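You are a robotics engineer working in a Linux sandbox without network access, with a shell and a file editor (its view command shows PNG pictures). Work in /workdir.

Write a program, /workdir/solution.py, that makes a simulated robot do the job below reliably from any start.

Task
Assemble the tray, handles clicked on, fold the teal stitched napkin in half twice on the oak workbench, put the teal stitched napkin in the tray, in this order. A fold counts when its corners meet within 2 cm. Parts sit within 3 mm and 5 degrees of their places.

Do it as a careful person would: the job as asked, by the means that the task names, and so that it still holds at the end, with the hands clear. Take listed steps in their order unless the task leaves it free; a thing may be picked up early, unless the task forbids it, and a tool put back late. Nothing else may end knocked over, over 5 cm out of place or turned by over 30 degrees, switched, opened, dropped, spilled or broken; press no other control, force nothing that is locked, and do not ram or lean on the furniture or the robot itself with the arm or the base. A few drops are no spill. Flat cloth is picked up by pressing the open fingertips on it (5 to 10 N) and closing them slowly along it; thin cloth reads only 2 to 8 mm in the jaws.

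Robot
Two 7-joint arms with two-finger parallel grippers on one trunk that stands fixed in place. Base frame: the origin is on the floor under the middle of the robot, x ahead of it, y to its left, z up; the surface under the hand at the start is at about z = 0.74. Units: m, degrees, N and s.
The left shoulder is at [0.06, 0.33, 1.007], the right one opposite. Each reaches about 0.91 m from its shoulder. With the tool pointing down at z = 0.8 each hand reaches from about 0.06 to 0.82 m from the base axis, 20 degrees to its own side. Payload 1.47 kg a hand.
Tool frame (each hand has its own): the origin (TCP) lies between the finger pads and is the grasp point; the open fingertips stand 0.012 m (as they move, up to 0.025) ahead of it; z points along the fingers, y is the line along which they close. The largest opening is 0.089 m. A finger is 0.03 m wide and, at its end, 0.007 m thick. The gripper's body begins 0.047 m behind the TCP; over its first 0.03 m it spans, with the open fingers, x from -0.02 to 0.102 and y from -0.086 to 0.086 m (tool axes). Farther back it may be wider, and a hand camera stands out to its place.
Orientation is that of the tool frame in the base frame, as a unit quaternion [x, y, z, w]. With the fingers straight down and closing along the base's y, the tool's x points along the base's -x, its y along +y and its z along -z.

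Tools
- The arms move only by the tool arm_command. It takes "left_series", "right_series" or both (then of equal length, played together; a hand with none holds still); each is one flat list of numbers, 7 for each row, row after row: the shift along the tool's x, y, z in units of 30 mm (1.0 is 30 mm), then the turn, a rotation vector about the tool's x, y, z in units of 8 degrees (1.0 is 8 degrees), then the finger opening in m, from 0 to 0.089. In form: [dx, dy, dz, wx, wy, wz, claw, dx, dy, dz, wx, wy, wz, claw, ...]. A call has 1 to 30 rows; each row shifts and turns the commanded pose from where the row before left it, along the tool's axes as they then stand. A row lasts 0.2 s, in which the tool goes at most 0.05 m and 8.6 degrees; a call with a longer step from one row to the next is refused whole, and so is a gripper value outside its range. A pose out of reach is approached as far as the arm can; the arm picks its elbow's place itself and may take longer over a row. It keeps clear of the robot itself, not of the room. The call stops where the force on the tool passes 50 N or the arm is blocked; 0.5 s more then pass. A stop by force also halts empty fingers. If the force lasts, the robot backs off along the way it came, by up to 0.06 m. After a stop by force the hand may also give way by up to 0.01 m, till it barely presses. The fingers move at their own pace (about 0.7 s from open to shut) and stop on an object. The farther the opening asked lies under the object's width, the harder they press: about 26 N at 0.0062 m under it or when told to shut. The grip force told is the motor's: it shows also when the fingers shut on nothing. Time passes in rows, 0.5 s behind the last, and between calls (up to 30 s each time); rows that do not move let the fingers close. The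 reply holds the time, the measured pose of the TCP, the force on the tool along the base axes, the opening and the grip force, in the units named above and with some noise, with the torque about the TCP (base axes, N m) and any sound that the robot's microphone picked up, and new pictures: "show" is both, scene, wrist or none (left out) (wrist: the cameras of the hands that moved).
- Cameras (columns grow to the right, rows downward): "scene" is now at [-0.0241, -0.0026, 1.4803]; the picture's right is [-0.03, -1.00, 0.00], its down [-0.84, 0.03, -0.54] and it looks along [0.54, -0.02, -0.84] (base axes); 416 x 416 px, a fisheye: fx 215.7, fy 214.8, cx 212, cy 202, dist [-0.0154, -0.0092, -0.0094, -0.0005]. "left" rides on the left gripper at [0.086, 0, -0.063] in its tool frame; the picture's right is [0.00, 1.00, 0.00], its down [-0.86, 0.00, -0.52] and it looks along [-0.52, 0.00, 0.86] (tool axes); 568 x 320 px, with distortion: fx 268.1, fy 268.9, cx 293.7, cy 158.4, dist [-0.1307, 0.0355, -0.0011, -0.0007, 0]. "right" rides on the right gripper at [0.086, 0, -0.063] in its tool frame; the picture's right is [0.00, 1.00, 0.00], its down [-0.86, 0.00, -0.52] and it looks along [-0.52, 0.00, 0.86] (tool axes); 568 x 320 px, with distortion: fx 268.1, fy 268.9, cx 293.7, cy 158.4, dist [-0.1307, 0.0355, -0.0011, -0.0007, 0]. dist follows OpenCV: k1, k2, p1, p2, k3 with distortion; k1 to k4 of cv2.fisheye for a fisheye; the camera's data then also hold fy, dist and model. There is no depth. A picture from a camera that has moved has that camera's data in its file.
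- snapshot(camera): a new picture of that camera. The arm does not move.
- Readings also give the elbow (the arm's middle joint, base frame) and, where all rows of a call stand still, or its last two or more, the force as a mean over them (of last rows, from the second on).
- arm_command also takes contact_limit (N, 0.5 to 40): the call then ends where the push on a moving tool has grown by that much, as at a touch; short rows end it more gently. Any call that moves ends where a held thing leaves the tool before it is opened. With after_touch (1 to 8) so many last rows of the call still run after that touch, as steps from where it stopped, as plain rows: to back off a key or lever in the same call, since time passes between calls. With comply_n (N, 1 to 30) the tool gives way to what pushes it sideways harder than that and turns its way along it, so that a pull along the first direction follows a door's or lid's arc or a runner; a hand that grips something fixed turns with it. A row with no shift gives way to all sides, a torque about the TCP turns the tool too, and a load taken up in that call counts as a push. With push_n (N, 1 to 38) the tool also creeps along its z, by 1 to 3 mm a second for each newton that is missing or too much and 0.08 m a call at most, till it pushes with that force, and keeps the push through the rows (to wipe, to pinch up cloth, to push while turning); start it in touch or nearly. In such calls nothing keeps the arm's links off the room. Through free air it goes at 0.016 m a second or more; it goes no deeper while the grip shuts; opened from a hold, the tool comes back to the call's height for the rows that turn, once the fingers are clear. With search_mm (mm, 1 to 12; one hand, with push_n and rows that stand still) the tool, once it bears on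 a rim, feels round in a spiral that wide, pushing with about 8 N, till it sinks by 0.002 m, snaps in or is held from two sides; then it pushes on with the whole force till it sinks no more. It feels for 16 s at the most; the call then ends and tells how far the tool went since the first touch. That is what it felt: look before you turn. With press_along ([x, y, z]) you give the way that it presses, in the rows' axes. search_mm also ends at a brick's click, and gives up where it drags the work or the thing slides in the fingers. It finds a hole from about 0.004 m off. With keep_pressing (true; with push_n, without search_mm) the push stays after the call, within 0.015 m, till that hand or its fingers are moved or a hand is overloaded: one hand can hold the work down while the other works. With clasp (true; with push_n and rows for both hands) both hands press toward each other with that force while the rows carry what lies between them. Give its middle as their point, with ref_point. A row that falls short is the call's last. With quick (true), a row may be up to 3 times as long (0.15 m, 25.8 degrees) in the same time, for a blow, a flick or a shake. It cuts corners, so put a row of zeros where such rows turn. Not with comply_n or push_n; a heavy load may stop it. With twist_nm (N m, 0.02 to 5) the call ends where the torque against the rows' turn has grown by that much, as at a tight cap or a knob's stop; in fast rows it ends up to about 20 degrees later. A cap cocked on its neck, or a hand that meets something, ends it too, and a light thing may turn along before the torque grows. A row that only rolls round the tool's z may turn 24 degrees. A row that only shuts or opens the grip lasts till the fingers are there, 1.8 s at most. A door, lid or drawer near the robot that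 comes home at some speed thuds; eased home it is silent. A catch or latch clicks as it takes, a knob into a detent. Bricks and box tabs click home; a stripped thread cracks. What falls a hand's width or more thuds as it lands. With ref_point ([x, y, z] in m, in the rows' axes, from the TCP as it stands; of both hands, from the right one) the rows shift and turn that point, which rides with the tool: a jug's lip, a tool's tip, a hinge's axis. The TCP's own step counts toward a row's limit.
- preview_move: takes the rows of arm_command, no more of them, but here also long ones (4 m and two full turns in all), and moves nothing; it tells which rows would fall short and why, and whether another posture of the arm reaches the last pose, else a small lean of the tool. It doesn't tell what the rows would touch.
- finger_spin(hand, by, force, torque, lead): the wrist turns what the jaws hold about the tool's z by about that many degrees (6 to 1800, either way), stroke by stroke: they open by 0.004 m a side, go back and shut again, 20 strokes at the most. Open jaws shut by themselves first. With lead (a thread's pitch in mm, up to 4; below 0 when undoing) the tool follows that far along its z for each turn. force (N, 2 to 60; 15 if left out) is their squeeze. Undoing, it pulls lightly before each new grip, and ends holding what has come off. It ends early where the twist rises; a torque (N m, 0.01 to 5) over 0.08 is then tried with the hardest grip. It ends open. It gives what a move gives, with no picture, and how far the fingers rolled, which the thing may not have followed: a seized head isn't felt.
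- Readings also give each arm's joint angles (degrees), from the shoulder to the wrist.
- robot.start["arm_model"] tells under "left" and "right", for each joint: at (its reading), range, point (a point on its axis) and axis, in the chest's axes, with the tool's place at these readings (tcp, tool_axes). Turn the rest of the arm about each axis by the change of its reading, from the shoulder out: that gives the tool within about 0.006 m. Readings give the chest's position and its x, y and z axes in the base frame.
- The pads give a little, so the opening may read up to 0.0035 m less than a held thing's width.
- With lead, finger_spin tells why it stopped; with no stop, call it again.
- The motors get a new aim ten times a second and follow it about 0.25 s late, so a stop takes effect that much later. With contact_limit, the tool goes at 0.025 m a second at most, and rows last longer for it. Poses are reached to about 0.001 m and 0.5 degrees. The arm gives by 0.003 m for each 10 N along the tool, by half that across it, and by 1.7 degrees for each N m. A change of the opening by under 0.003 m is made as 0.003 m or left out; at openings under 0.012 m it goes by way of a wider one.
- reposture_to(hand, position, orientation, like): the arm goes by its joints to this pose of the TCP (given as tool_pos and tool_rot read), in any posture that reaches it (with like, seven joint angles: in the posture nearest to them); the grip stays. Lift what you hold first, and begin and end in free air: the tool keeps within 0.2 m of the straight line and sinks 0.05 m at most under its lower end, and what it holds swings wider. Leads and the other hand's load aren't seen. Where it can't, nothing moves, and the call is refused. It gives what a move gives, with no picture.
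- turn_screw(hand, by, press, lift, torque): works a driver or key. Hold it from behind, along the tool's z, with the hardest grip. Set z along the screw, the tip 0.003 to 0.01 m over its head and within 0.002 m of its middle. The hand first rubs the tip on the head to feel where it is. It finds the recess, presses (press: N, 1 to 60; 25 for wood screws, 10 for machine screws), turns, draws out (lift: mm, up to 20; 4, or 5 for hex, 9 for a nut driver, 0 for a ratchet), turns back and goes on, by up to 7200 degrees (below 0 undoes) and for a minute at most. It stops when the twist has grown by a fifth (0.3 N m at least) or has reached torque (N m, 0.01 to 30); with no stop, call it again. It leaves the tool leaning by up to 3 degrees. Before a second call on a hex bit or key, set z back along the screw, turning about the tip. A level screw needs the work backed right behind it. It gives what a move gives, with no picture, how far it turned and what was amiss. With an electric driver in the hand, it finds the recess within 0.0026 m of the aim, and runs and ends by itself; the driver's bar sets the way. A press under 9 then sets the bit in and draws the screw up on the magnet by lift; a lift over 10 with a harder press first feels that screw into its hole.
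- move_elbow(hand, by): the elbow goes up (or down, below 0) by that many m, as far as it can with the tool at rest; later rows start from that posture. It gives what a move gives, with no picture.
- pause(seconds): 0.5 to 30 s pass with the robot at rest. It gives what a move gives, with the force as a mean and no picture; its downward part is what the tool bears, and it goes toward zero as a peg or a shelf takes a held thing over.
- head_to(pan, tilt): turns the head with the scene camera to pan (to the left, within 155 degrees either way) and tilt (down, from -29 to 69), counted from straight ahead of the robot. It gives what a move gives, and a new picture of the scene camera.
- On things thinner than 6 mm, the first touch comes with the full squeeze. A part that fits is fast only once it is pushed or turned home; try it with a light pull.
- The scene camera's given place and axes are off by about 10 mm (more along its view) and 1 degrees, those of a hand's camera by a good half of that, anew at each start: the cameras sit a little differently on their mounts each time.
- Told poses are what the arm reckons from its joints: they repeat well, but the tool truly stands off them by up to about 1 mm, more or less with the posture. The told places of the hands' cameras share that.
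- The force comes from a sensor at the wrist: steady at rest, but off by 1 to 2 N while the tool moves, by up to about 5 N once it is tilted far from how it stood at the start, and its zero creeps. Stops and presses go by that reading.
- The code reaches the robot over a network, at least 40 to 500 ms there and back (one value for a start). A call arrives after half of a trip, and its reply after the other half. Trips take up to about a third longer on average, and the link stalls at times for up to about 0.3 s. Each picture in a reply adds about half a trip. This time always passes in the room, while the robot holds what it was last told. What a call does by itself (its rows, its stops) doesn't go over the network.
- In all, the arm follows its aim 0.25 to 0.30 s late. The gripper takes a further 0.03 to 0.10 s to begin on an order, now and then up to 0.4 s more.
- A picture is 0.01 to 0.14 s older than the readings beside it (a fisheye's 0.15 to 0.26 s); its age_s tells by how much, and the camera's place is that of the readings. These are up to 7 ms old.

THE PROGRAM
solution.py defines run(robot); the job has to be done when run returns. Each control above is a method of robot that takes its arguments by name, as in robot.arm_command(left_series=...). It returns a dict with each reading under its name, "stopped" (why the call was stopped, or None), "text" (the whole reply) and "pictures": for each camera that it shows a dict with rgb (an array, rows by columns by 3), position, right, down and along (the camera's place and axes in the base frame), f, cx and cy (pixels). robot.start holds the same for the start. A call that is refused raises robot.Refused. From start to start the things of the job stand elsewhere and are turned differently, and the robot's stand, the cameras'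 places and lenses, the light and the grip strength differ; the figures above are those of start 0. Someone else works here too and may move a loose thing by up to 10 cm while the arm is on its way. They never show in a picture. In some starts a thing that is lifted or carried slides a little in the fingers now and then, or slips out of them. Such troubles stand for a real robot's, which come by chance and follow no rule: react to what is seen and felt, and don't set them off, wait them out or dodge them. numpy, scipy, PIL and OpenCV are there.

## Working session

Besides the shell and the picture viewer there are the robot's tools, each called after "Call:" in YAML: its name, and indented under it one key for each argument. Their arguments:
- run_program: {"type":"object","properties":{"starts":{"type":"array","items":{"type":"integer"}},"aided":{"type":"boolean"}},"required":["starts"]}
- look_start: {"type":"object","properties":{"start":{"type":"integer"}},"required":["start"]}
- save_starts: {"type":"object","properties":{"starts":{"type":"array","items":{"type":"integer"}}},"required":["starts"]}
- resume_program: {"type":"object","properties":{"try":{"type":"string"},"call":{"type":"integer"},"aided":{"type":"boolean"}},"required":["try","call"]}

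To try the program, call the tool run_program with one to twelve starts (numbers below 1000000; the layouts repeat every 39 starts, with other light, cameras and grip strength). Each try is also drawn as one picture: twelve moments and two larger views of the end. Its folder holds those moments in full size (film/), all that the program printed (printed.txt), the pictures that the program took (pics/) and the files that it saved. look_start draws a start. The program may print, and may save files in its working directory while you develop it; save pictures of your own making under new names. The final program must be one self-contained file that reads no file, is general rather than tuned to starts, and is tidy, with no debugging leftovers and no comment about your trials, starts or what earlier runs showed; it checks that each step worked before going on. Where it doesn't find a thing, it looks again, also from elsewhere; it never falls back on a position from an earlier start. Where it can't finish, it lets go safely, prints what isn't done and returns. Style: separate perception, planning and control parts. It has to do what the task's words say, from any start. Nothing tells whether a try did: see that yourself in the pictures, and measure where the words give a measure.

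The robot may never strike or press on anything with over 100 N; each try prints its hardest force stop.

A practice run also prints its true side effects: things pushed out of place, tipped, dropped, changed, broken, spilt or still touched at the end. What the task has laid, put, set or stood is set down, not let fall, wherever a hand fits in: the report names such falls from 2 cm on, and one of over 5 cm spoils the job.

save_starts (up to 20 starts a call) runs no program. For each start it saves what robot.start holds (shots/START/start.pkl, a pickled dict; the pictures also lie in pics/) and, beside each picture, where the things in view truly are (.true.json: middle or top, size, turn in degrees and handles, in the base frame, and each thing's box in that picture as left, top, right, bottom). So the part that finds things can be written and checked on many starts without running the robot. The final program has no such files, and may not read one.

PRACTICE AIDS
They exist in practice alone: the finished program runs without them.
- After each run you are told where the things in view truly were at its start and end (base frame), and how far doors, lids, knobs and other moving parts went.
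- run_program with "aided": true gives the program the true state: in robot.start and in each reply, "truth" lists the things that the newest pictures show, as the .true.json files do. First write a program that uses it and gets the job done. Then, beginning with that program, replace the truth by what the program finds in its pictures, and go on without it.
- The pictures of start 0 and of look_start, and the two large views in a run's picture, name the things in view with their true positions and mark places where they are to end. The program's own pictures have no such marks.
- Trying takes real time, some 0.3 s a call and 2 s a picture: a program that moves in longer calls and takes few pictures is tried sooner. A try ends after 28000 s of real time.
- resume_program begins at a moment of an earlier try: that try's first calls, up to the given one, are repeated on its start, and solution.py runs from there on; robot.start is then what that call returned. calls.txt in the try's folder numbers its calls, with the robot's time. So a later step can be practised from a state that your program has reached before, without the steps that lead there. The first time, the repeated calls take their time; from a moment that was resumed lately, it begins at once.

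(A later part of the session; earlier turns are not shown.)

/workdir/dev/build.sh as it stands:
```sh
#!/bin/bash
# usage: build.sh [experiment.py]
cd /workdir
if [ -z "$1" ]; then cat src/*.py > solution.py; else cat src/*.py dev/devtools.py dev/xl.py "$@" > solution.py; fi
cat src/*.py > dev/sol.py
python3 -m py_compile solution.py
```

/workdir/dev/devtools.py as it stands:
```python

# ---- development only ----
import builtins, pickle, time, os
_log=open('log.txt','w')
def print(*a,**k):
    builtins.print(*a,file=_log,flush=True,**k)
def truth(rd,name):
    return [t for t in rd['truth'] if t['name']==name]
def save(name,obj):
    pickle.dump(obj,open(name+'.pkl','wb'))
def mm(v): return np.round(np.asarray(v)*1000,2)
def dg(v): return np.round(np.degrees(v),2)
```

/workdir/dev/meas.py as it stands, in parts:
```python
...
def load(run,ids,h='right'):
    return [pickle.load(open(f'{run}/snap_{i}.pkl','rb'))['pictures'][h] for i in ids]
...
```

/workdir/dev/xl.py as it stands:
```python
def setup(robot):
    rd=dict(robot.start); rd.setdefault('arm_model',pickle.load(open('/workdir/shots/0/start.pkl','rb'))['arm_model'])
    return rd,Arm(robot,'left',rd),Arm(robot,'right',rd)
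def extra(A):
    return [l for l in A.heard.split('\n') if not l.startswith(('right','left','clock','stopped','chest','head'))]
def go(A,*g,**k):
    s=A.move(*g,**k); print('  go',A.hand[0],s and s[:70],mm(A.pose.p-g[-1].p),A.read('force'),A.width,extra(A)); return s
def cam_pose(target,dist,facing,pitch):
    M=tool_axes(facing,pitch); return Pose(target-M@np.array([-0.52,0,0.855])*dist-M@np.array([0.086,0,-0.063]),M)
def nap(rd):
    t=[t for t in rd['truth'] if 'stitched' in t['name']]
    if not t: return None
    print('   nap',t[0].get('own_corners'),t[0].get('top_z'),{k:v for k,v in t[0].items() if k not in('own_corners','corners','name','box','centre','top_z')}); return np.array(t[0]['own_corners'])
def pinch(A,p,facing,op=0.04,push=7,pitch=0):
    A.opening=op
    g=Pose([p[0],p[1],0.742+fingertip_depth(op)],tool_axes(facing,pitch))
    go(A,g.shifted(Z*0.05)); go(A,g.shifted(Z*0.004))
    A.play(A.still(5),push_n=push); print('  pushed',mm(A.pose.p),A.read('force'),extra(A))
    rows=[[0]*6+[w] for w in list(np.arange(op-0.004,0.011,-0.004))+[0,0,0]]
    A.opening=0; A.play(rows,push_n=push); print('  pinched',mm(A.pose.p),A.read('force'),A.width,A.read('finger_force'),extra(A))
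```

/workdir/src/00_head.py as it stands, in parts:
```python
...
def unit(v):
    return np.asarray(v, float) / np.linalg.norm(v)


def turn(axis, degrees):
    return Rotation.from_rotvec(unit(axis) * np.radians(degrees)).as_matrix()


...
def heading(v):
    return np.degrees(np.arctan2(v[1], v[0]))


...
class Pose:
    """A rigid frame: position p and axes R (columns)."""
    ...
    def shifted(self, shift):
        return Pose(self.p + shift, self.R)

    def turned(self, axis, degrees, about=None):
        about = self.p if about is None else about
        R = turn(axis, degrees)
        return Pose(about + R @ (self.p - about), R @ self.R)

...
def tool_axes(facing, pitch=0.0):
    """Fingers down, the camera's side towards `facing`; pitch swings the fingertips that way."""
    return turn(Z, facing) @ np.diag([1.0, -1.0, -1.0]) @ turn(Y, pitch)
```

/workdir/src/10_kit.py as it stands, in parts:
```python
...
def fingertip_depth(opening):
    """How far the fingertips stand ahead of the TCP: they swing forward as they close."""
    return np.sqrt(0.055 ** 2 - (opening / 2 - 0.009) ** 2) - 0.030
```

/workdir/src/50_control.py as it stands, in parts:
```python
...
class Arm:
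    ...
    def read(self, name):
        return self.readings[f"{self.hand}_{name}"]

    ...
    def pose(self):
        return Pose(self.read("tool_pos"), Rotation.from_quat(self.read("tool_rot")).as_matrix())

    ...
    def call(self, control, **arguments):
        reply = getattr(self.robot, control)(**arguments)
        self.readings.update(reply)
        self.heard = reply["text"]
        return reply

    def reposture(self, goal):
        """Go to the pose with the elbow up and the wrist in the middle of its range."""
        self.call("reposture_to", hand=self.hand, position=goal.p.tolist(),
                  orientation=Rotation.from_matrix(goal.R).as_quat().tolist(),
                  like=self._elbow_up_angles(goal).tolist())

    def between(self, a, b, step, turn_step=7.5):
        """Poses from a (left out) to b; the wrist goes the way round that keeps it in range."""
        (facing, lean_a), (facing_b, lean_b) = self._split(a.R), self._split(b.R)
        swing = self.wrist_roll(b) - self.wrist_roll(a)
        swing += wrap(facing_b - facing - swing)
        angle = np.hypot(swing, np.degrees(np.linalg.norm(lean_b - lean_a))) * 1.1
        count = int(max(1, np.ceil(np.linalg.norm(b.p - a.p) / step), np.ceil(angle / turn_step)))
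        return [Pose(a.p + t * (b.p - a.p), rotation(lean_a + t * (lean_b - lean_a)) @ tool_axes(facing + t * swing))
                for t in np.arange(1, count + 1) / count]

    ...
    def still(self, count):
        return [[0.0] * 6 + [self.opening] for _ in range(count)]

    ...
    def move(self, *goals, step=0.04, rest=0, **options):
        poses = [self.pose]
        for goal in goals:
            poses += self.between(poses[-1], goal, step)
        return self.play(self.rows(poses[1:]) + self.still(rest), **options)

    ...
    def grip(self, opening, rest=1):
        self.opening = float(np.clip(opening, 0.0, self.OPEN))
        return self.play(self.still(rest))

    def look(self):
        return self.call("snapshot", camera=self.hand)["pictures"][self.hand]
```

```bash
cd /workdir && cat runs/012_start0/log.txt | cut -c1-260; cat > dev/pk.py <<'E'
import sys,pickle,cv2,numpy as np,glob
# pk.py dir cols scale names...   (scene pictures are cropped to the middle)
d=sys.argv[1]; d=sorted(glob.glob('/workdir/runs/*/'))[-1] if d=='-' else d
cols=int(sys.argv[2]); s=float(sys.argv[3]); ims=[]
for n in sys.argv[4:]:
    p=pickle.load(open(f'{d}/{n}.pkl','rb')); im=p['rgb'][:,:,::-1]
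    if im.shape[0]==416: im=cv2.resize(im[110:270,66:350],(568,320),interpolation=cv2.INTER_CUBIC)
    im=cv2.resize(np.clip(im*1.25,0,255).astype(np.uint8),None,fx=s,fy=s,interpolation=cv2.INTER_AREA if s<1 else cv2.INTER_CUBIC); cv2.putText(im,n,(4,14),0,0.5,(0,255,255),1); ims.append(im)
while len(ims)%cols: ims.append(ims[0]*0)
cv2.imwrite('/workdir/dev/v.png',np.vstack([np.hstack(ims[r:r+cols]) for r in range(0,len(ims),cols)]))
E
python3 dev/pk.py - 2 0.9 w0 w1 s1 s2 s3 w3 s4 w4
```

```text
   nap [[0.634, 0.118, 0.741], [0.694, 0.354, 0.742], [0.456, 0.418, 0.741], [0.395, 0.182, 0.743]] 0.743 {'lies_open': 1.0}
  go l None [-0.75 -1.28  0.91] [0.1, 0.0, -0.2] 0.04 []
  go l None [ 0.95 -0.08  0.91] [0.2, 0.8, 0.4] 0.04 []
  pushed [641.4 242.2 764.6] [-1.0, 1.2, 7.7] []
  pinched [642.  242.  765.3] [-1.2, 0.4, 6.5] 0.0023 4.0 []
  go l None [-1.54  0.63 -4.6 ] [0.1, 0.3, 0.2] 0.0023 []
   nap [[0.65, 0.176, 0.741], [0.677, 0.301, 0.741], [0.476, 0.412, 0.741], [0.416, 0.175, 0.743]] 0.814 {'lies_open': 0.83}
  go l None [-0.1  -0.22 -0.5 ] [-0.1, 0.6, -0.2] 0.0023 []
   nap [[0.569, 0.254, 0.749], [0.574, 0.276, 0.754], [0.476, 0.412, 0.741], [0.416, 0.175, 0.743]] 0.844 {'lies_open': 0.59}
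  go l None [1.21 0.26 1.4 ] [0.1, 0.6, 3.8] 0.0023 []
   nap [[0.529, 0.245, 0.751], [0.537, 0.29, 0.75], [0.476, 0.412, 0.741], [0.416, 0.175, 0.743]] 0.768 {'lies_open': 0.44}
  go l None [-0.2  0.5 -0.5] [-0.3, 0.3, 0.4] 0.0403 []
   nap [[0.529, 0.242, 0.751], [0.536, 0.29, 0.75], [0.476, 0.412, 0.741], [0.416, 0.175, 0.743]] 0.768 {'lies_open': 0.44}
  go l None [ 0.31 -0.8   0.27] [-0.3, -0.2, 0.1] 0.0403 []
   nap [[0.529, 0.242, 0.751], [0.536, 0.29, 0.75], [0.476, 0.412, 0.741], [0.416, 0.175, 0.743]] 0.768 {'lies_open': 0.44}
```

View /workdir/dev/v.png

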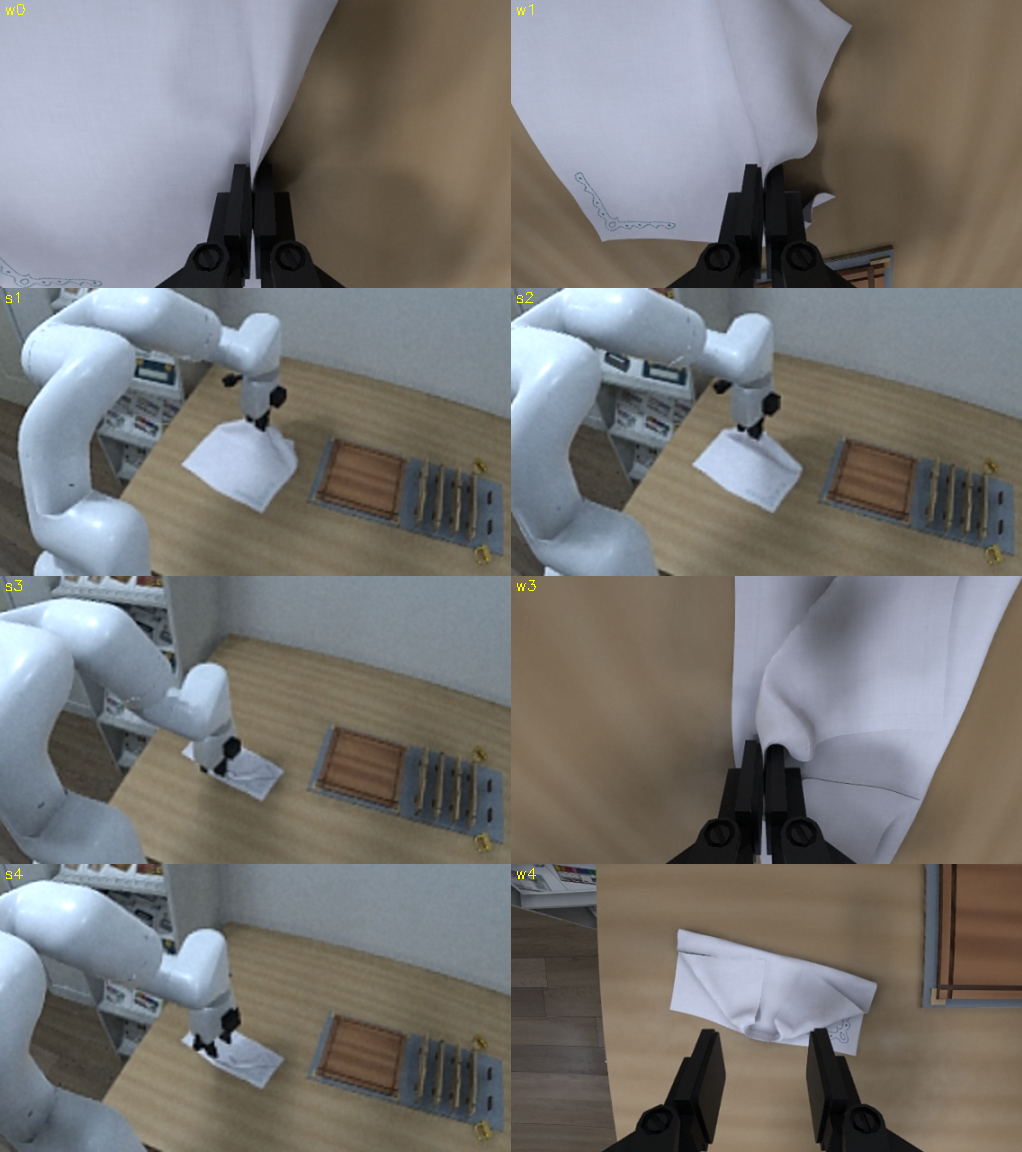

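```bash
cd /workdir && cat >> dev/xl.py <<'E'
def variant(name='q'):
    import fcntl
    with open('/workdir/dev/queue.txt','r+') as f:
        fcntl.flock(f,fcntl.LOCK_EX); ls=f.read().split('\n'); f.seek(0); f.truncate(); f.write('\n'.join(ls[1:]))
    print('VARIANT',ls[0]); return eval('dict('+ls[0]+')')
def play2(L,R,rl,rr,**k):
    for i in range(0,len(rl),30):
        rep=L.call('arm_command',left_series=[float(v) for r in rl[i:i+30] for v in r],right_series=[float(v) for r in rr[i:i+30] for v in r],**k)
        if rep['stopped']: return rep['stopped']
def go2(L,R,gl,gr,step=0.04,rest=0,**k):
    PL,PR=[L.pose],[R.pose]
    for a,b in zip(gl,gr):
        pa,pb=L.between(PL[-1],a,step),R.between(PR[-1],b,step); n=max(len(pa),len(pb))
        PL+=L.between(PL[-1],a,step,count=n); PR+=R.between(PR[-1],b,step,count=n)
    s=play2(L,R,L.rows(PL[1:])+L.still(rest),R.rows(PR[1:])+R.still(rest),**k)
    print('  go2',s and s[:90],mm(L.pose.p-gl[-1].p),mm(R.pose.p-gr[-1].p),L.read('force'),R.read('force'),L.width,R.width,extra(L)); return s
def pinch2(L,R,gl,gr,op,push=7):
    L.opening=R.opening=op
    go2(L,R,[gl.shifted(Z*0.05),gl.shifted(Z*0.003)],[gr.shifted(Z*0.05),gr.shifted(Z*0.003)])
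    play2(L,R,L.still(5),R.still(5),push_n=push)
    rows=[[0]*6+[w] for w in list(np.arange(op-0.004,0.011,-0.004))+[0,0,0]]
    L.opening=R.opening=0; play2(L,R,rows,rows,push_n=push)
    print('  pinched',mm(L.pose.p-gl.p),mm(R.pose.p-gr.p),L.read('force'),R.read('force'),L.width,R.width,extra(L))
E
python3 - <<'E'
s=open('/workdir/src/50_control.py').read()
s=s.replace("def between(self, a, b, step, turn_step=7.5):","def between(self, a, b, step, turn_step=7.5, count=1):")
s=s.replace("count = int(max(1, np.ceil(","count = int(max(count, np.ceil(")
open('/workdir/src/50_control.py','w').write(s)
E
cat > dev/x_n2.py <<'E'
def run(robot):
    rd,L,R=setup(robot); v=variant()
    L.reposture(Pose([0.45,0.30,0.95],tool_axes(0)))
    R.reposture(Pose([0.45,-0.2,0.95],tool_axes(0)))
    L.call('head_to',pan=10,tilt=50); C=nap(rd)
    def sc(n): save(n,L.call('snapshot',camera='scene')['pictures']['scene']); return nap(rd)
    o=np.argsort(-C[:,0]); fl,fr=sorted(o[:2],key=lambda i:-C[i,1]); nl,nr=sorted(o[2:],key=lambda i:-C[i,1])
    d=unit((C[nl]+C[nr]-C[fl]-C[fr])*[1,1,0]); e=np.cross(d,Z); e*=np.sign(e[1]); op=v['op']
    span=np.linalg.norm((C[nl]+C[nr]-C[fl]-C[fr])/2)
    G=[]
    for c,s in((fl,1),(fr,-1)):
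        p=C[c]+d*v['a']-s*e*v['b']; p[2]=0.7415+fingertip_depth(op)
        G.append(Pose(p,tool_axes(heading(s*e) if v['kind']=='P' else heading(-d))))
    pinch2(L,R,*G,op); save('wl0',L.look()); save('wr0',R.look()); nap(rd)
    P=[L.pose,R.pose]; run_=span-v['a']-v['end']
    def arc(p,s):
        out=[]
        for a in np.linspace(0,np.pi,13)[1:]:
            q=p.shifted(d*run_/2*(1-np.cos(a))+Z*(v['h']*np.sin(a)+v['z']*a/np.pi)-s*e*v['slack']*min(1,a))
            out.append(q.turned(np.cross(Z,d),v['lean']*a/np.pi,q([0,0,0.024])))
        return out
    A=[arc(P[0],1),arc(P[1],-1)]
    go2(L,R,A[0][:6],A[1][:6],step=0.02,rest=2); sc('s1')
    go2(L,R,A[0][6:],A[1][6:],step=0.02,rest=2); sc('s2'); save('wl1',L.look())
    L.opening=R.opening=0.03; play2(L,R,L.still(4),R.still(4)); save('wl2',L.look())
    go2(L,R,[L.pose.shifted(Z*0.06+d*0.02)],[R.pose.shifted(Z*0.06+d*0.02)])
    R.move(Pose([0.45,-0.2,0.95],tool_axes(0)))
    L.opening=0.089; L.move(cam_pose(C.mean(0)+d*0.04,0.26,0,25),rest=2); save('w4',L.look()); C=nap(rd)
    print('RESULT',[(mm((C[a]-C[b])@d),mm((C[a]-C[b])@e)) for a,b in((fl,nl),(fr,nr))])
E
cat > dev/queue.txt <<'E'
kind='P',op=0.022,a=0.017,b=0.016,end=0.015,h=0.095,z=0.008,slack=0.002,lean=0
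kind='Q',op=0.022,a=0.003,b=0.017,end=0.010,h=0.095,z=0.008,slack=0.002,lean=30
E
dev/build.sh dev/x_n2.py
```

```text
(no output)
```

Call:
run_program:
  starts: [22,61]
  aided: true

```text
start 22: the program ran to its end; ended at 48 s after 19 calls; force stops 0; side effects: none; picture: runs/013_start22/film.png
truly, at the start (base frame, m): notched tray side middle [0.588, -0.32, 0.767], turned 0.0 degrees; plain tray side middle [0.588, -0.366, 0.763], turned 0.0 degrees; notched tray side middle [0.588, -0.412, 0.767], turned 0.0 degrees; plain tray side middle [0.588, -0.458, 0.763], turned 0.0 degrees; brass handle middle [0.666, -0.487, 0.75], turned -1.0 degrees; brass handle middle [0.491, -0.508, 0.75], turned -82.0 degrees; teal stitched napkin middle [0.551, 0.112, 0.741], its own corners [[0.685, -0.008, 0.741], [0.673, 0.236, 0.742], [0.426, 0.227, 0.741], [0.438, -0.017, 0.743]], 100% lying open; oak workbench top [0.598, -0.49, 0.74], turned -90.0 degrees; tray top [0.588, -0.175, 0.754], turned -90.0 degrees; napkin tray middle [0.588, -0.175, 0.75], turned -90.0 degrees; tray parts board middle [0.588, -0.31, 0.751], turned -90.0 degrees
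truly, at the end (base frame, m): notched tray side middle [0.588, -0.32, 0.767], turned 0.0 degrees; plain tray side middle [0.588, -0.366, 0.763], turned 0.0 degrees; notched tray side middle [0.588, -0.412, 0.767], turned 0.0 degrees; plain tray side middle [0.588, -0.458, 0.763], turned 0.0 degrees; brass handle middle [0.491, -0.508, 0.75], turned -82.0 degrees; teal stitched napkin middle [0.485, 0.109, 0.743], its own corners [[0.467, -0.013, 0.742], [0.446, 0.226, 0.754], [0.433, 0.225, 0.741], [0.452, -0.018, 0.742]], 46% lying open; oak workbench top [0.598, -0.49, 0.74], turned -90.0 degrees; tray top [0.588, -0.175, 0.754], turned -90.0 degrees; napkin tray middle [0.588, -0.175, 0.75], turned -90.0 degrees; tray parts board middle [0.588, -0.31, 0.751], turned -90.0 degrees

start 61: the program ran to its end; ended at 35 s after 19 calls; force stops 0; side effects: none; picture: runs/013_start61/film.png
truly, at the start (base frame, m): notched tray side middle [0.588, -0.32, 0.767], turned 0.0 degrees; plain tray side middle [0.588, -0.366, 0.763], turned 0.0 degrees; notched tray side middle [0.588, -0.412, 0.767], turned 0.0 degrees; plain tray side middle [0.588, -0.458, 0.763], turned 0.0 degrees; brass handle middle [0.666, -0.487, 0.75], turned -1.0 degrees; brass handle middle [0.491, -0.508, 0.75], turned -82.0 degrees; teal stitched napkin middle [0.551, 0.112, 0.741], its own corners [[0.685, -0.008, 0.741], [0.673, 0.236, 0.742], [0.426, 0.227, 0.741], [0.438, -0.017, 0.743]], 100% lying open; oak workbench top [0.598, -0.49, 0.74], turned -90.0 degrees; tray top [0.588, -0.175, 0.754], turned -90.0 degrees; tray parts board middle [0.588, -0.31, 0.751], turned -90.0 degrees; napkin tray middle [0.588, -0.175, 0.75], turned -90.0 degrees
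truly, at the end (base frame, m): notched tray side middle [0.588, -0.32, 0.767], turned 0.0 degrees; plain tray side middle [0.588, -0.366, 0.763], turned 0.0 degrees; notched tray side middle [0.588, -0.412, 0.767], turned 0.0 degrees; plain tray side middle [0.588, -0.458, 0.763], turned 0.0 degrees; brass handle middle [0.491, -0.508, 0.75], turned -82.0 degrees; teal stitched napkin middle [0.47, 0.107, 0.742], its own corners [[0.459, -0.014, 0.744], [0.45, 0.223, 0.743], [0.433, 0.226, 0.741], [0.44, -0.018, 0.741]], 47% lying open; oak workbench top [0.598, -0.49, 0.74], turned -90.0 degrees; tray top [0.588, -0.175, 0.754], turned -90.0 degrees; napkin tray middle [0.588, -0.175, 0.75], turned -90.0 degrees; tray parts board middle [0.588, -0.31, 0.751], turned -90.0 degrees
```

```bash
cd /workdir && for d in runs/013*; do cat $d/log.txt | cut -c1-200; done; python3 dev/pk.py runs/013_start22 3 0.75 wl0 s1 s2 wl1 wl2 w4; cp dev/v.png dev/v2.png;  python3 dev/pk.py runs/013_start61 3 0.75 wl0 s1 s2 wl1 wl2 w4; python3 -c "
import cv2,numpy as np;cv2.imwrite('dev/v.png',np.vstack([cv2.imread('dev/v2.png'),cv2.imread('dev/v.png')]))"
```

```text
VARIANT kind='P',op=0.022,a=0.017,b=0.016,end=0.015,h=0.095,z=0.008,slack=0.002,lean=0
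   nap [[0.685, -0.008, 0.741], [0.673, 0.236, 0.742], [0.426, 0.227, 0.741], [0.438, -0.017, 0.743]] 0.743 {'lies_open': 1.0}
  go2 None [-0.39  0.21 -0.76] [ 0.67 -0.47  0.74] [0.0, 0.2, -0.1] [0.4, -0.2, -0.3] 0.0216 0.0216 []
  pinched [ 0.51 -0.49 -0.26] [ 1.77  1.03 -1.16] [-1.6, -0.3, 7.0] [-1.2, -0.3, 7.0] 0.0063 0.0013 []
   nap [[0.677, -0.006, 0.74], [0.663, 0.235, 0.74], [0.436, 0.225, 0.741], [0.45, -0.019, 0.743]] 0.749 {'lies_open': 0.98}
  go2 None [-1.06  0.92 -4.5 ] [-0.72 -1.18 -5.7 ] [-0.1, -0.1, -0.2] [0.0, -0.1, 0.0] 0.0063 0.0013 []
   nap [[0.567, -0.01, 0.823], [0.556, 0.227, 0.829], [0.432, 0.225, 0.741], [0.453, -0.018, 0.743]] 0.843 {'lies_open': 0.56}
  go2 None [-0.25  1.03  0.3 ] [-0.81  0.24 -0.5 ] [-0.2, 0.0, -0.2] [0.3, -0.1, 0.2] 0.0063 0.0017 []
   nap [[0.463, -0.012, 0.742], [0.45, 0.223, 0.743], [0.433, 0.225, 0.741], [0.452, -0.018, 0.741]] 0.757 {'lies_open': 0.45}
  go2 None [ 0.79 -0.57 -1.2 ] [0.29 0.23 0.4 ] [-0.2, -0.1, -0.2] [0.1, -0.1, 0.0] 0.0296 0.0296 []
   nap [[0.467, -0.013, 0.742], [0.446, 0.226, 0.754], [0.433, 0.225, 0.741], [0.452, -0.018, 0.742]] 0.759 {'lies_open': 0.46}
RESULT [(np.float64(-13.03), np.float64(0.53)), (np.float64(-15.17), np.float64(4.45))]
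VARIANT kind='Q',op=0.022,a=0.003,b=0.017,end=0.010,h=0.095,z=0.008,slack=0.002,lean=30
   nap [[0.685, -0.008, 0.741], [0.673, 0.236, 0.742], [0.426, 0.227, 0.741], [0.438, -0.017, 0.743]] 0.743 {'lies_open': 1.0}
  go2 None [ 0.28 -0.7   0.84] [-0.28 -0.38 -0.36] [0.1, 0.0, 0.2] [0.2, -0.1, 0.2] 0.0216 0.0216 []
  pinched [ 1.18 -5.3  -1.16] [-0.18  5.42  0.44] [0.4, -4.4, 7.2] [-0.4, 5.1, 6.3] 0.0036 0.0016 []
   nap [[0.684, 0.007, 0.74], [0.675, 0.223, 0.74], [0.433, 0.227, 0.741], [0.443, -0.017, 0.743]] 0.751 {'lies_open': 0.99}
  go2 None [-1.46  0.69 -6.37] [-1.02 -1.41 -7.08] [0.2, -4.0, 0.1] [0.5, 3.8, -0.3] 0.0032 0.0016 []
   nap [[0.57, 0.007, 0.826], [0.559, 0.214, 0.828], [0.433, 0.227, 0.741], [0.441, -0.017, 0.743]] 0.84 {'lies_open': 0.55}
  go2 None [0.62 1.66 0.74] [0.57 0.66 1.02] [0.3, -3.3, 0.6] [0.5, 3.1, 1.0] 0.0032 0.0016 []
   nap [[0.456, 0.003, 0.747], [0.446, 0.213, 0.747], [0.433, 0.227, 0.741], [0.439, -0.017, 0.742]] 0.755 {'lies_open': 0.46}
  go2 None [-0.31 -0.07  0.  ] [-0.11 -0.77 -0.4 ] [0.3, 0.0, 0.1] [0.8, -0.1, -0.4] 0.03 0.0296 []
   nap [[0.459, -0.014, 0.744], [0.45, 0.223, 0.743], [0.433, 0.226, 0.741], [0.44, -0.018, 0.741]] 0.752 {'lies_open': 0.47}
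RESULT [(np.float64(-16.88), np.float64(-3.62)), (np.float64(-19.13), np.float64(3.31))]
```

View /workdir/dev/v.png

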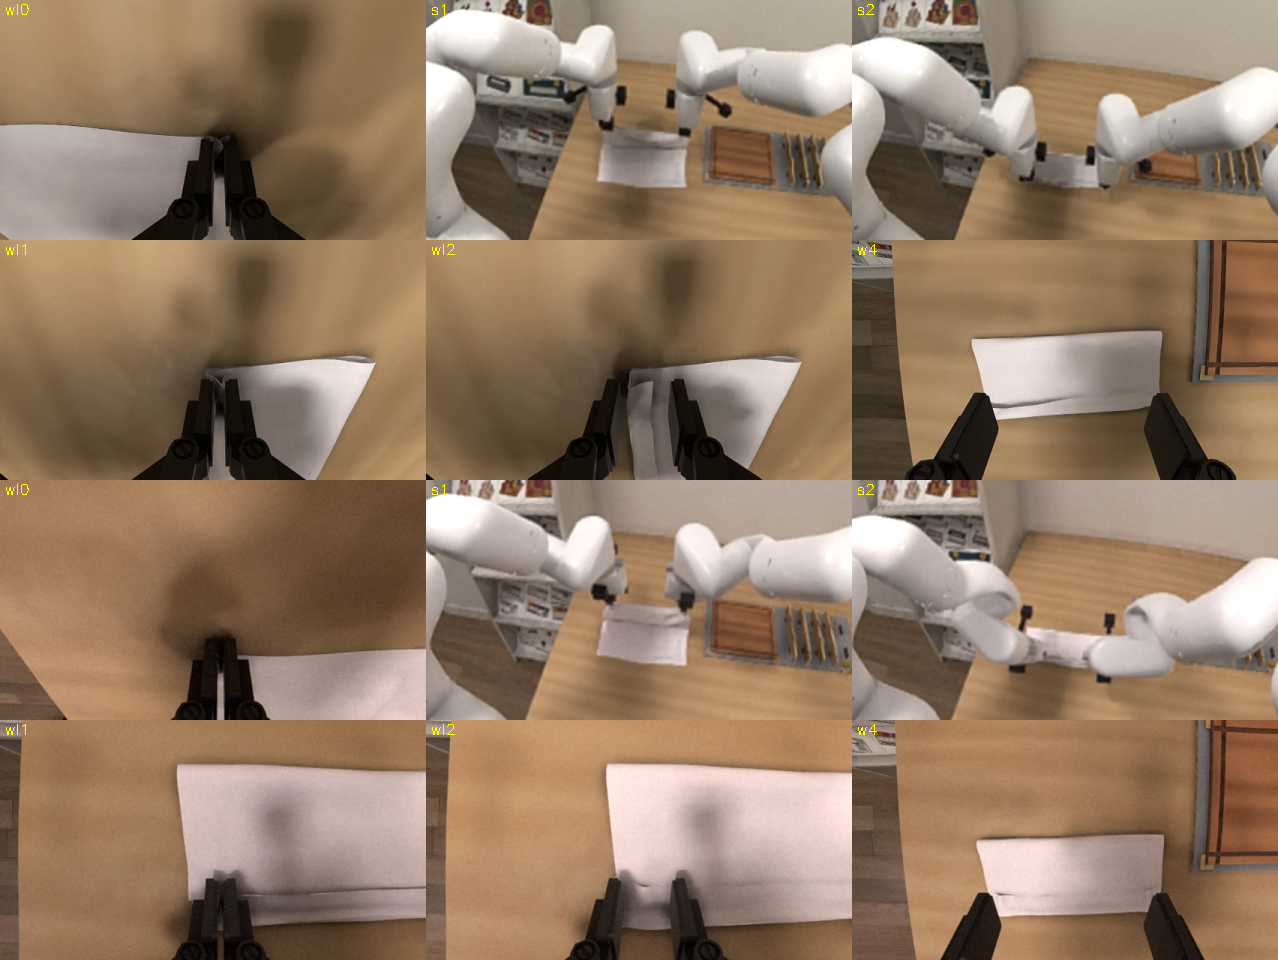

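```bash
cd /workdir && cat > dev/x_n2.py <<'E'
def run(robot):
    rd,L,R=setup(robot); v=dict(op=0.02,a=0.008,b=0.014,h=0.095,z=0.004,l0=0,l1=45,end=0.005,stroke=0,push=6,sz=0); v.update(variant())
    L.reposture(Pose([0.45,0.30,0.95],tool_axes(0)))
    R.reposture(Pose([0.45,-0.2,0.95],tool_axes(0)))
    L.call('head_to',pan=10,tilt=50); C=nap(rd)
    def sc(n): save(n,L.call('snapshot',camera='scene')['pictures']['scene']); return nap(rd)
    o=np.argsort(-C[:,0]); fl,fr=sorted(o[:2],key=lambda i:-C[i,1]); nl,nr=sorted(o[2:],key=lambda i:-C[i,1])
    d=unit((C[nl]+C[nr]-C[fl]-C[fr])*[1,1,0]); e=np.cross(d,Z); e*=np.sign(e[1]); op=v['op']; ax=np.cross(Z,d)
    span=np.linalg.norm((C[nl]+C[nr]-C[fl]-C[fr])/2)
    tip=np.array([-0.015 if v['l0']==0 else 0.015,0,0.0245])     # the finger's corner that holds the cloth
    def hand(p,lean):
        A=turn(ax,lean)@tool_axes(heading(-d)); return Pose(p-A@tip,A)
    P=[(C[c]+d*v['a']-s*e*v['b'])*[1,1,0]+Z*0.7415 for c,s in((fl,1),(fr,-1))]
    G=[hand(p,v['l0']) for p in P]
    L.opening=R.opening=op
    go2(L,R,[G[0].shifted(Z*0.05),G[0].shifted(Z*0.003)],[G[1].shifted(Z*0.05),G[1].shifted(Z*0.003)])
    pa={'press_along':list(G[0].R.T@-Z)} if v['l0'] else {}
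    play2(L,R,L.still(5),R.still(5),push_n=v['push'],**pa)
    ws=list(np.arange(op-0.004,0.011,-0.004))+[0,0,0]; sh=np.zeros(len(ws)); sh[:-2]=(op/2-0.001)/(len(ws)-2)/0.03
    sy=np.sign(G[0].R[:,1]@e)
    L.opening=R.opening=0; play2(L,R,[[0,-sy*s,0,0,0,0,w] for s,w in zip(sh,ws)],[[0,sy*s,0,0,0,0,w] for s,w in zip(sh,ws)],push_n=v['push'],**pa)
    print('  pinched',mm(L.pose.p-G[0].p),mm(R.pose.p-G[1].p),L.read('force'),R.read('force'),L.width,R.width,extra(L))
    save('wl0',L.look()); nap(rd)
    P=[L.pose(tip),R.pose(tip)]; run_=span-v['a']-v['end']
    zend=v['z']+(0.03*np.sin(np.radians(v['l1'])) if v['l0'] else 0)
    A=[[hand(p+d*run_/2*(1-np.cos(a))+Z*(v['h']*np.sin(a)+zend*a/np.pi),v['l0']+(v['l1']-v['l0'])*a/np.pi) for a in np.linspace(0,np.pi,13)[1:]] for p in P]
    go2(L,R,A[0][:6],A[1][:6],step=0.02,rest=2); sc('s1')
    go2(L,R,A[0][6:],A[1][6:],step=0.02,rest=2); sc('s2'); save('wl1',L.look())
    L.opening=R.opening=v.get('rel',0.02); play2(L,R,L.still(4),R.still(4)); save('wl2',L.look()); nap(rd)
    if v['stroke']: go2(L,R,[L.pose.shifted(Z*v['sz']),L.pose.shifted(d*v['stroke']+Z*v['sz'])],[R.pose.shifted(Z*v['sz']),R.pose.shifted(d*v['stroke']+Z*v['sz'])],step=0.006)
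    go2(L,R,[L.pose.shifted(Z*0.06+d*0.04)],[R.pose.shifted(Z*0.06+d*0.04)])
    R.move(Pose([0.45,-0.2,0.95],tool_axes(0)))
    L.opening=0.089; L.move(cam_pose(C.mean(0)+d*0.05,0.22,0,25),rest=2); save('w4',L.look()); C=nap(rd)
    print('RESULT',[mm([(C[a]-C[b])@d,(C[a]-C[b])@e]).tolist() for a,b in((fl,nl),(fr,nr))])
E
cat > dev/queue.txt <<'E'
a=0.008,l1=45
a=0.005,l0=-30,l1=40,end=0.008
a=0.012,l1=20,stroke=0.03,sz=-0.002,end=0.012
E
dev/build.sh dev/x_n2.py
```

```text
(no output)
```

Call:
run_program:
  starts: [22,61,100]
  aided: true

```text
start 22: the program ran to its end; ended at 33 s after 18 calls; force stops 0; side effects: none; picture: runs/014_start22/film.png
truly, at the start (base frame, m): notched tray side middle [0.588, -0.32, 0.767], turned 0.0 degrees; plain tray side middle [0.588, -0.366, 0.763], turned 0.0 degrees; notched tray side middle [0.588, -0.412, 0.767], turned 0.0 degrees; plain tray side middle [0.588, -0.458, 0.763], turned 0.0 degrees; brass handle middle [0.666, -0.487, 0.75], turned -1.0 degrees; brass handle middle [0.491, -0.508, 0.75], turned -82.0 degrees; teal stitched napkin middle [0.551, 0.112, 0.741], its own corners [[0.685, -0.008, 0.741], [0.673, 0.236, 0.742], [0.426, 0.227, 0.741], [0.438, -0.017, 0.743]], 100% lying open; oak workbench top [0.598, -0.49, 0.74], turned -90.0 degrees; tray top [0.588, -0.175, 0.754], turned -90.0 degrees; napkin tray middle [0.588, -0.175, 0.75], turned -90.0 degrees; tray parts board middle [0.588, -0.31, 0.751], turned -90.0 degrees
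truly, at the end (base frame, m): notched tray side middle [0.588, -0.32, 0.767], turned 0.0 degrees; plain tray side middle [0.588, -0.366, 0.763], turned 0.0 degrees; notched tray side middle [0.588, -0.412, 0.767], turned 0.0 degrees; plain tray side middle [0.588, -0.458, 0.763], turned 0.0 degrees; brass handle middle [0.491, -0.508, 0.75], turned -82.0 degrees; teal stitched napkin middle [0.504, 0.124, 0.743], its own corners [[0.629, 0.111, 0.741], [0.44, 0.218, 0.746], [0.406, 0.217, 0.741], [0.466, -0.02, 0.743]], 60% lying open; oak workbench top [0.598, -0.49, 0.74], turned -90.0 degrees; tray top [0.588, -0.175, 0.754], turned -90.0 degrees; napkin tray middle [0.588, -0.175, 0.75], turned -90.0 degrees; tray parts board middle [0.588, -0.31, 0.751], turned -90.0 degrees

start 61: the program ran to its end; ended at 30 s after 18 calls; force stops 0; side effects: none; picture: runs/014_start61/film.png
truly, at the start (base frame, m): notched tray side middle [0.588, -0.32, 0.767], turned 0.0 degrees; plain tray side middle [0.588, -0.366, 0.763], turned 0.0 degrees; notched tray side middle [0.588, -0.412, 0.767], turned 0.0 degrees; plain tray side middle [0.588, -0.458, 0.763], turned 0.0 degrees; brass handle middle [0.666, -0.487, 0.75], turned -1.0 degrees; brass handle middle [0.491, -0.508, 0.75], turned -82.0 degrees; teal stitched napkin middle [0.551, 0.112, 0.741], its own corners [[0.685, -0.008, 0.741], [0.673, 0.236, 0.742], [0.426, 0.227, 0.741], [0.438, -0.017, 0.743]], 100% lying open; oak workbench top [0.598, -0.49, 0.74], turned -90.0 degrees; tray top [0.588, -0.175, 0.754], turned -90.0 degrees; tray parts board middle [0.588, -0.31, 0.751], turned -90.0 degrees; napkin tray middle [0.588, -0.175, 0.75], turned -90.0 degrees
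truly, at the end (base frame, m): notched tray side middle [0.588, -0.32, 0.767], turned 0.0 degrees; plain tray side middle [0.588, -0.366, 0.763], turned 0.0 degrees; notched tray side middle [0.588, -0.412, 0.767], turned 0.0 degrees; plain tray side middle [0.588, -0.458, 0.763], turned 0.0 degrees; brass handle middle [0.491, -0.508, 0.75], turned -82.0 degrees; teal stitched napkin middle [0.551, 0.112, 0.741], its own corners [[0.685, -0.008, 0.741], [0.673, 0.236, 0.742], [0.426, 0.227, 0.741], [0.438, -0.017, 0.743]], 100% lying open; oak workbench top [0.598, -0.49, 0.74], turned -90.0 degrees; tray top [0.588, -0.175, 0.754], turned -90.0 degrees; napkin tray middle [0.588, -0.175, 0.75], turned -90.0 degrees; tray parts board middle [0.588, -0.31, 0.751], turned -90.0 degrees

start 100: the program ran to its end; ended at 32 s after 19 calls; force stops 0; side effects: none; picture: runs/014_start100/film.png
truly, at the start (base frame, m): notched tray side middle [0.588, -0.32, 0.767], turned 0.0 degrees; plain tray side middle [0.588, -0.366, 0.763], turned 0.0 degrees; notched tray side middle [0.588, -0.412, 0.767], turned 0.0 degrees; plain tray side middle [0.588, -0.458, 0.763], turned 0.0 degrees; brass handle middle [0.666, -0.487, 0.75], turned -1.0 degrees; brass handle middle [0.491, -0.509, 0.75], turned -82.0 degrees; teal stitched napkin middle [0.551, 0.112, 0.741], its own corners [[0.685, -0.008, 0.741], [0.673, 0.236, 0.742], [0.426, 0.227, 0.741], [0.438, -0.017, 0.743]], 100% lying open; oak workbench top [0.598, -0.49, 0.74], turned -90.0 degrees; tray top [0.588, -0.175, 0.754], turned -90.0 degrees; napkin tray middle [0.588, -0.175, 0.75], turned -90.0 degrees
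truly, at the end (base frame, m): notched tray side middle [0.588, -0.32, 0.767], turned 0.0 degrees; plain tray side middle [0.588, -0.366, 0.763], turned 0.0 degrees; notched tray side middle [0.588, -0.412, 0.767], turned 0.0 degrees; plain tray side middle [0.588, -0.458, 0.763], turned 0.0 degrees; brass handle middle [0.491, -0.509, 0.75], turned -82.0 degrees; teal stitched napkin middle [0.486, 0.094, 0.743], its own corners [[0.421, -0.009, 0.748], [0.596, 0.103, 0.744], [0.443, 0.23, 0.741], [0.413, -0.012, 0.742]], 54% lying open; oak workbench top [0.598, -0.49, 0.74], turned -90.0 degrees; tray top [0.588, -0.175, 0.754], turned -90.0 degrees; napkin tray middle [0.588, -0.175, 0.75], turned -90.0 degrees; tray parts board middle [0.588, -0.31, 0.751], turned -90.0 degrees
```

```bash
cd /workdir && cat > dev/multi.sh <<'E'
#!/bin/bash
# multi.sh scale names... : one row per run of the latest batch
cd /workdir; n=$(ls -d runs/*/ | tail -1 | cut -c6-8); s=$1; shift; i=0; fs=""
for d in runs/${n}_*; do python3 dev/pk.py $d $# $s "$@"; cp dev/v.png dev/t$i.png; fs="$fs dev/t$i.png"; i=$((i+1)); done
python3 -c "
import cv2,numpy as np,sys;cv2.imwrite('dev/v.png',np.vstack([cv2.imread(f) for f in sys.argv[1:]]))" $fs
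E
cat > dev/logs.sh <<'E'
#!/bin/bash
cd /workdir; n=$(ls -d runs/*/ | tail -1 | cut -c6-8)
for d in runs/${n}_*; do echo == $d; grep -E "${1:-.}" $d/log.txt | cut -c1-${2:-200}; done
E
chmod +x dev/*.sh; dev/logs.sh 'VAR|pinched|RES|stopped|nap'; dev/multi.sh 0.62 wl0 wl1 wl2 w4
```

```text
== runs/014_start100
VARIANT a=0.012,l1=20,stroke=0.03,sz=-0.002,end=0.012
   nap [[0.685, -0.008, 0.741], [0.673, 0.236, 0.742], [0.426, 0.227, 0.741], [0.438, -0.017, 0.743]] 0.743 {'lies_open': 1.0}
  pinched [ 2.29 -8.22 -1.  ] [1.21 8.8  0.1 ] [-0.4, 1.4, 6.2] [-0.6, -1.7, 6.3] 0.0012 0.0028 []
   nap [[0.684, 0.01, 0.74], [0.676, 0.219, 0.74], [0.438, 0.231, 0.741], [0.443, -0.013, 0.743]] 0.751 {'lies_open': 0.98}
  go2 stopped in row 4 (left hand): the held thing left the tool; the commanded pose is now the  [103.19   3.17 -66.95] [103.84   4.13 -67.6 ] [0.0, 0.1, 0.0] [0.0, 0.0, -0.6] 0.0 0.0016 []
   nap [[0.667, 0.007, 0.761], [0.68, 0.224, 0.744], [0.439, 0.231, 0.741], [0.441, -0.013, 0.743]] 0.78 {'lies_open': 0.98}
   nap [[0.448, -0.002, 0.743], [0.61, 0.126, 0.744], [0.44, 0.231, 0.741], [0.439, -0.013, 0.742]] 0.759 {'lies_open': 0.54}
   nap [[0.453, -0.006, 0.743], [0.61, 0.126, 0.744], [0.44, 0.231, 0.741], [0.44, -0.013, 0.742]] 0.758 {'lies_open': 0.54}
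   nap [[0.421, -0.009, 0.748], [0.596, 0.103, 0.744], [0.443, 0.23, 0.741], [0.413, -0.012, 0.742]] 0.757 {'lies_open': 0.54}
RESULT [[-148.27, -132.49], [-8.1, 2.71]]
== runs/014_start22
VARIANT a=0.008,l1=45
   nap [[0.685, -0.008, 0.741], [0.673, 0.236, 0.742], [0.426, 0.227, 0.741], [0.438, -0.017, 0.743]] 0.743 {'lies_open': 1.0}
  pinched [ 2.19 -9.06  0.  ] [ 2.01  7.15 -1.1 ] [0.4, -0.6, 5.0] [0.1, -0.9, 5.9] 0.0021 0.0 []
   nap [[0.686, 0.01, 0.74], [0.675, 0.218, 0.74], [0.433, 0.221, 0.741], [0.45, -0.022, 0.743]] 0.75 {'lies_open': 0.99}
   nap [[0.68, 0.074, 0.741], [0.558, 0.213, 0.831], [0.41, 0.215, 0.741], [0.466, -0.022, 0.743]] 0.841 {'lies_open': 0.75}
   nap [[0.628, 0.11, 0.741], [0.445, 0.211, 0.747], [0.406, 0.216, 0.741], [0.466, -0.02, 0.743]] 0.766 {'lies_open': 0.59}
   nap [[0.629, 0.111, 0.741], [0.441, 0.216, 0.747], [0.406, 0.217, 0.741], [0.466, -0.02, 0.743]] 0.762 {'lies_open': 0.6}
   nap [[0.629, 0.111, 0.741], [0.44, 0.218, 0.746], [0.406, 0.217, 0.741], [0.466, -0.02, 0.743]] 0.762 {'lies_open': 0.6}
RESULT [[-34.01, -0.24], [-167.66, 124.98]]
== runs/014_start61
VARIANT a=0.005,l0=-30,l1=40,end=0.008
   nap [[0.685, -0.008, 0.741], [0.673, 0.236, 0.742], [0.426, 0.227, 0.741], [0.438, -0.017, 0.743]] 0.743 {'lies_open': 1.0}
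  pinched [-46.57  10.9   62.88] [-59.65 -48.38  66.78] [0.1, 0.0, 0.1] [0.3, -0.3, 0.0] 0.012 0.012 []
   nap [[0.685, -0.008, 0.741], [0.673, 0.236, 0.742], [0.426, 0.227, 0.741], [0.438, -0.017, 0.743]] 0.743 {'lies_open': 1.0}
   nap [[0.685, -0.008, 0.741], [0.673, 0.236, 0.742], [0.426, 0.227, 0.741], [0.438, -0.017, 0.743]] 0.743 {'lies_open': 1.0}
   nap [[0.685, -0.008, 0.741], [0.673, 0.236, 0.742], [0.426, 0.227, 0.741], [0.438, -0.017, 0.743]] 0.743 {'lies_open': 1.0}
   nap [[0.685, -0.008, 0.741], [0.673, 0.236, 0.742], [0.426, 0.227, 0.741], [0.438, -0.017, 0.743]] 0.743 {'lies_open': 1.0}
   nap [[0.685, -0.008, 0.741], [0.673, 0.236, 0.742], [0.426, 0.227, 0.741], [0.438, -0.017, 0.743]] 0.743 {'lies_open': 1.0}
RESULT [[-247.16, -0.0], [-247.16, 0.0]]
```

View /workdir/dev/v.png

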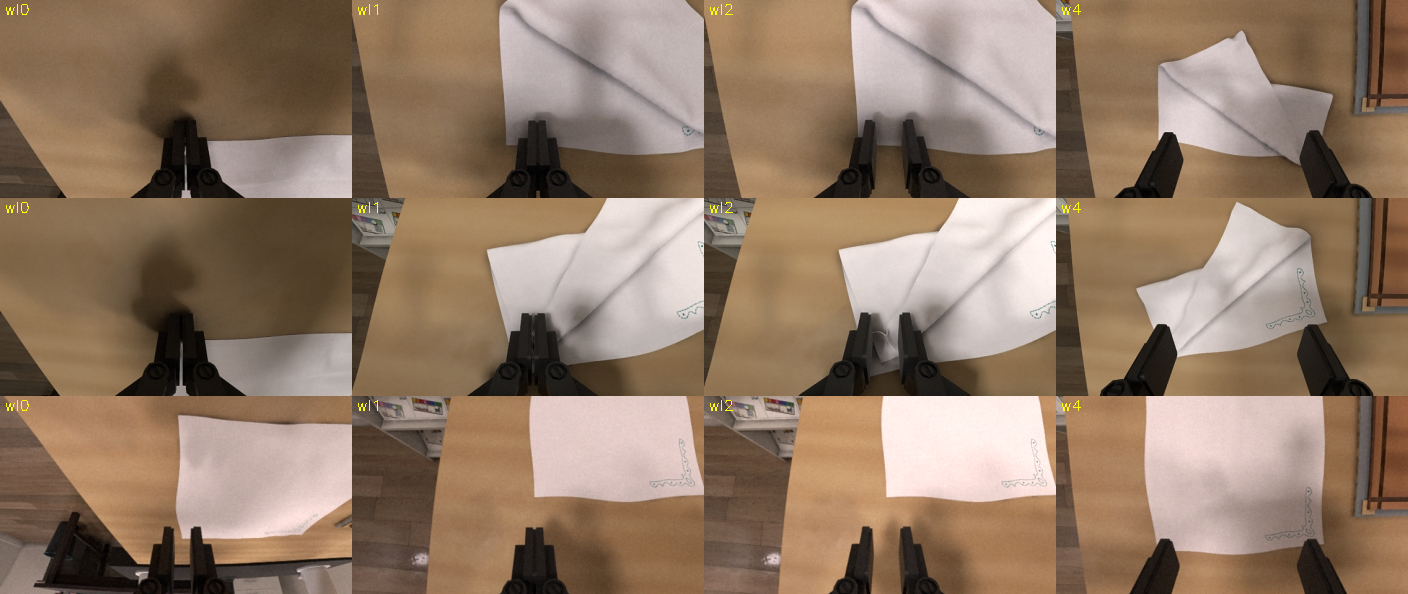

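```bash
cd /workdir && cat >> dev/xl.py <<'E'
def lay_path(p,d,length,lean,top=0.012,extra_=0.02,zend=0.004):
    # p: tool pose at the pinch
    tipp=p([0,0,0.0245]); ax=np.cross(Z,d)
    def at(s,z,l): return p.shifted(d*s+Z*z).turned(ax,l,tipp+d*s+Z*z)
    up=[at(0,length+top,0)]
    dn=[at(0.02,length-0.008,0),at(0.02+length*0.6,length*0.45,lean*0.5),at(0.02+length,0.018,lean),at(0.02+length+extra_,zend+0.01*np.sin(np.radians(lean)),lean)]
    return up,dn
def spread(C): return round(1000*max(np.linalg.norm((a-b)[:2]) for a in C for b in C),1)
E
cat > dev/x_n3.py <<'E'
def run(robot):
    rd,L,R=setup(robot); v=dict(op=0.03,b=0.022,op2=0.04,op3=0.04,lean=25,push=7); v.update(variant())
    L.reposture(Pose([0.45,0.30,0.95],tool_axes(0)))
    R.reposture(Pose([0.45,-0.2,0.95],tool_axes(0)))
    L.call('head_to',pan=10,tilt=50); C=nap(rd)
    def sc(n): save(n,L.call('snapshot',camera='scene')['pictures']['scene']); return nap(rd)
    def top(n,c): L.opening=0.089; L.move(cam_pose(c,0.22,0,20),rest=2); save(n,L.look()); return nap(rd)
    o=np.argsort(-C[:,0]); fl,fr=sorted(o[:2],key=lambda i:-C[i,1]); nl,nr=sorted(o[2:],key=lambda i:-C[i,1])
    d=unit((C[nl]+C[nr]-C[fl]-C[fr])*[1,1,0]); e=np.cross(d,Z); e*=np.sign(e[1]); op=v['op']
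    G=[Pose(((C[a]+C[b])/2-s*e*v['b'])*[1,1,0]+Z*(0.7415+fingertip_depth(op)),tool_axes(heading(s*e))) for a,b,s in((fl,nl,1),(fr,nr,-1))]
    pinch2(L,R,*G,op,v['push']); save('wl0',L.look()); nap(rd)
    (ul,dl),(ur,dr)=[lay_path(A.pose,d,0.112,v['lean']) for A in(L,R)]
    go2(L,R,ul,ur,step=0.02,rest=3); sc('s1')
    go2(L,R,dl,dr,step=0.015,rest=1); save('wl1',L.look()); nap(rd)
    L.opening=R.opening=0.03; play2(L,R,L.still(4),R.still(4))
    go2(L,R,[L.pose.shifted(Z*0.06+d*0.03)],[R.pose.shifted(Z*0.06+d*0.03)])
    m=(L.pose.p+R.pose.p)/2; R.move(Pose([0.45,-0.2,0.95],tool_axes(0)))
    C=top('w1',C.mean(0)+d*0.09)
    print('RESULT1',[mm([(C[a]-C[b])@d,(C[a]-C[b])@e]).tolist() for a,b in((fl,nl),(fr,nr))])
    L.move(Pose([0.40,0.45,0.95],tool_axes(0)))
    c=C.mean(0)+d*0.058
    pinch(R,c,heading(-d),v['op2'],v['push']); save('wr0',R.look()); nap(rd)
    u,dn=lay_path(R.pose,-e*v.get('way',-1),0.108,v['lean']); go(R,*u,step=0.02,rest=3); sc('s2'); go(R,*dn,step=0.015,rest=1); nap(rd)
    w=-e*v.get('way',-1); R.grip(0.035,4); go(R,R.pose.shifted(Z*0.06+w*0.03)); R.move(Pose([0.45,-0.2,0.95],tool_axes(0)))
    C=top('w2',c+w*0.08); print('RESULT2',spread(C),mm([[(p-C.mean(0))@d,(p-C.mean(0))@e] for p in C]).tolist())
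E
cat > dev/queue.txt <<'E'
op=0.03,op2=0.04
op=0.04,op2=0.06,way=-1
E
dev/build.sh dev/x_n3.py
```

```text
(no output)
```

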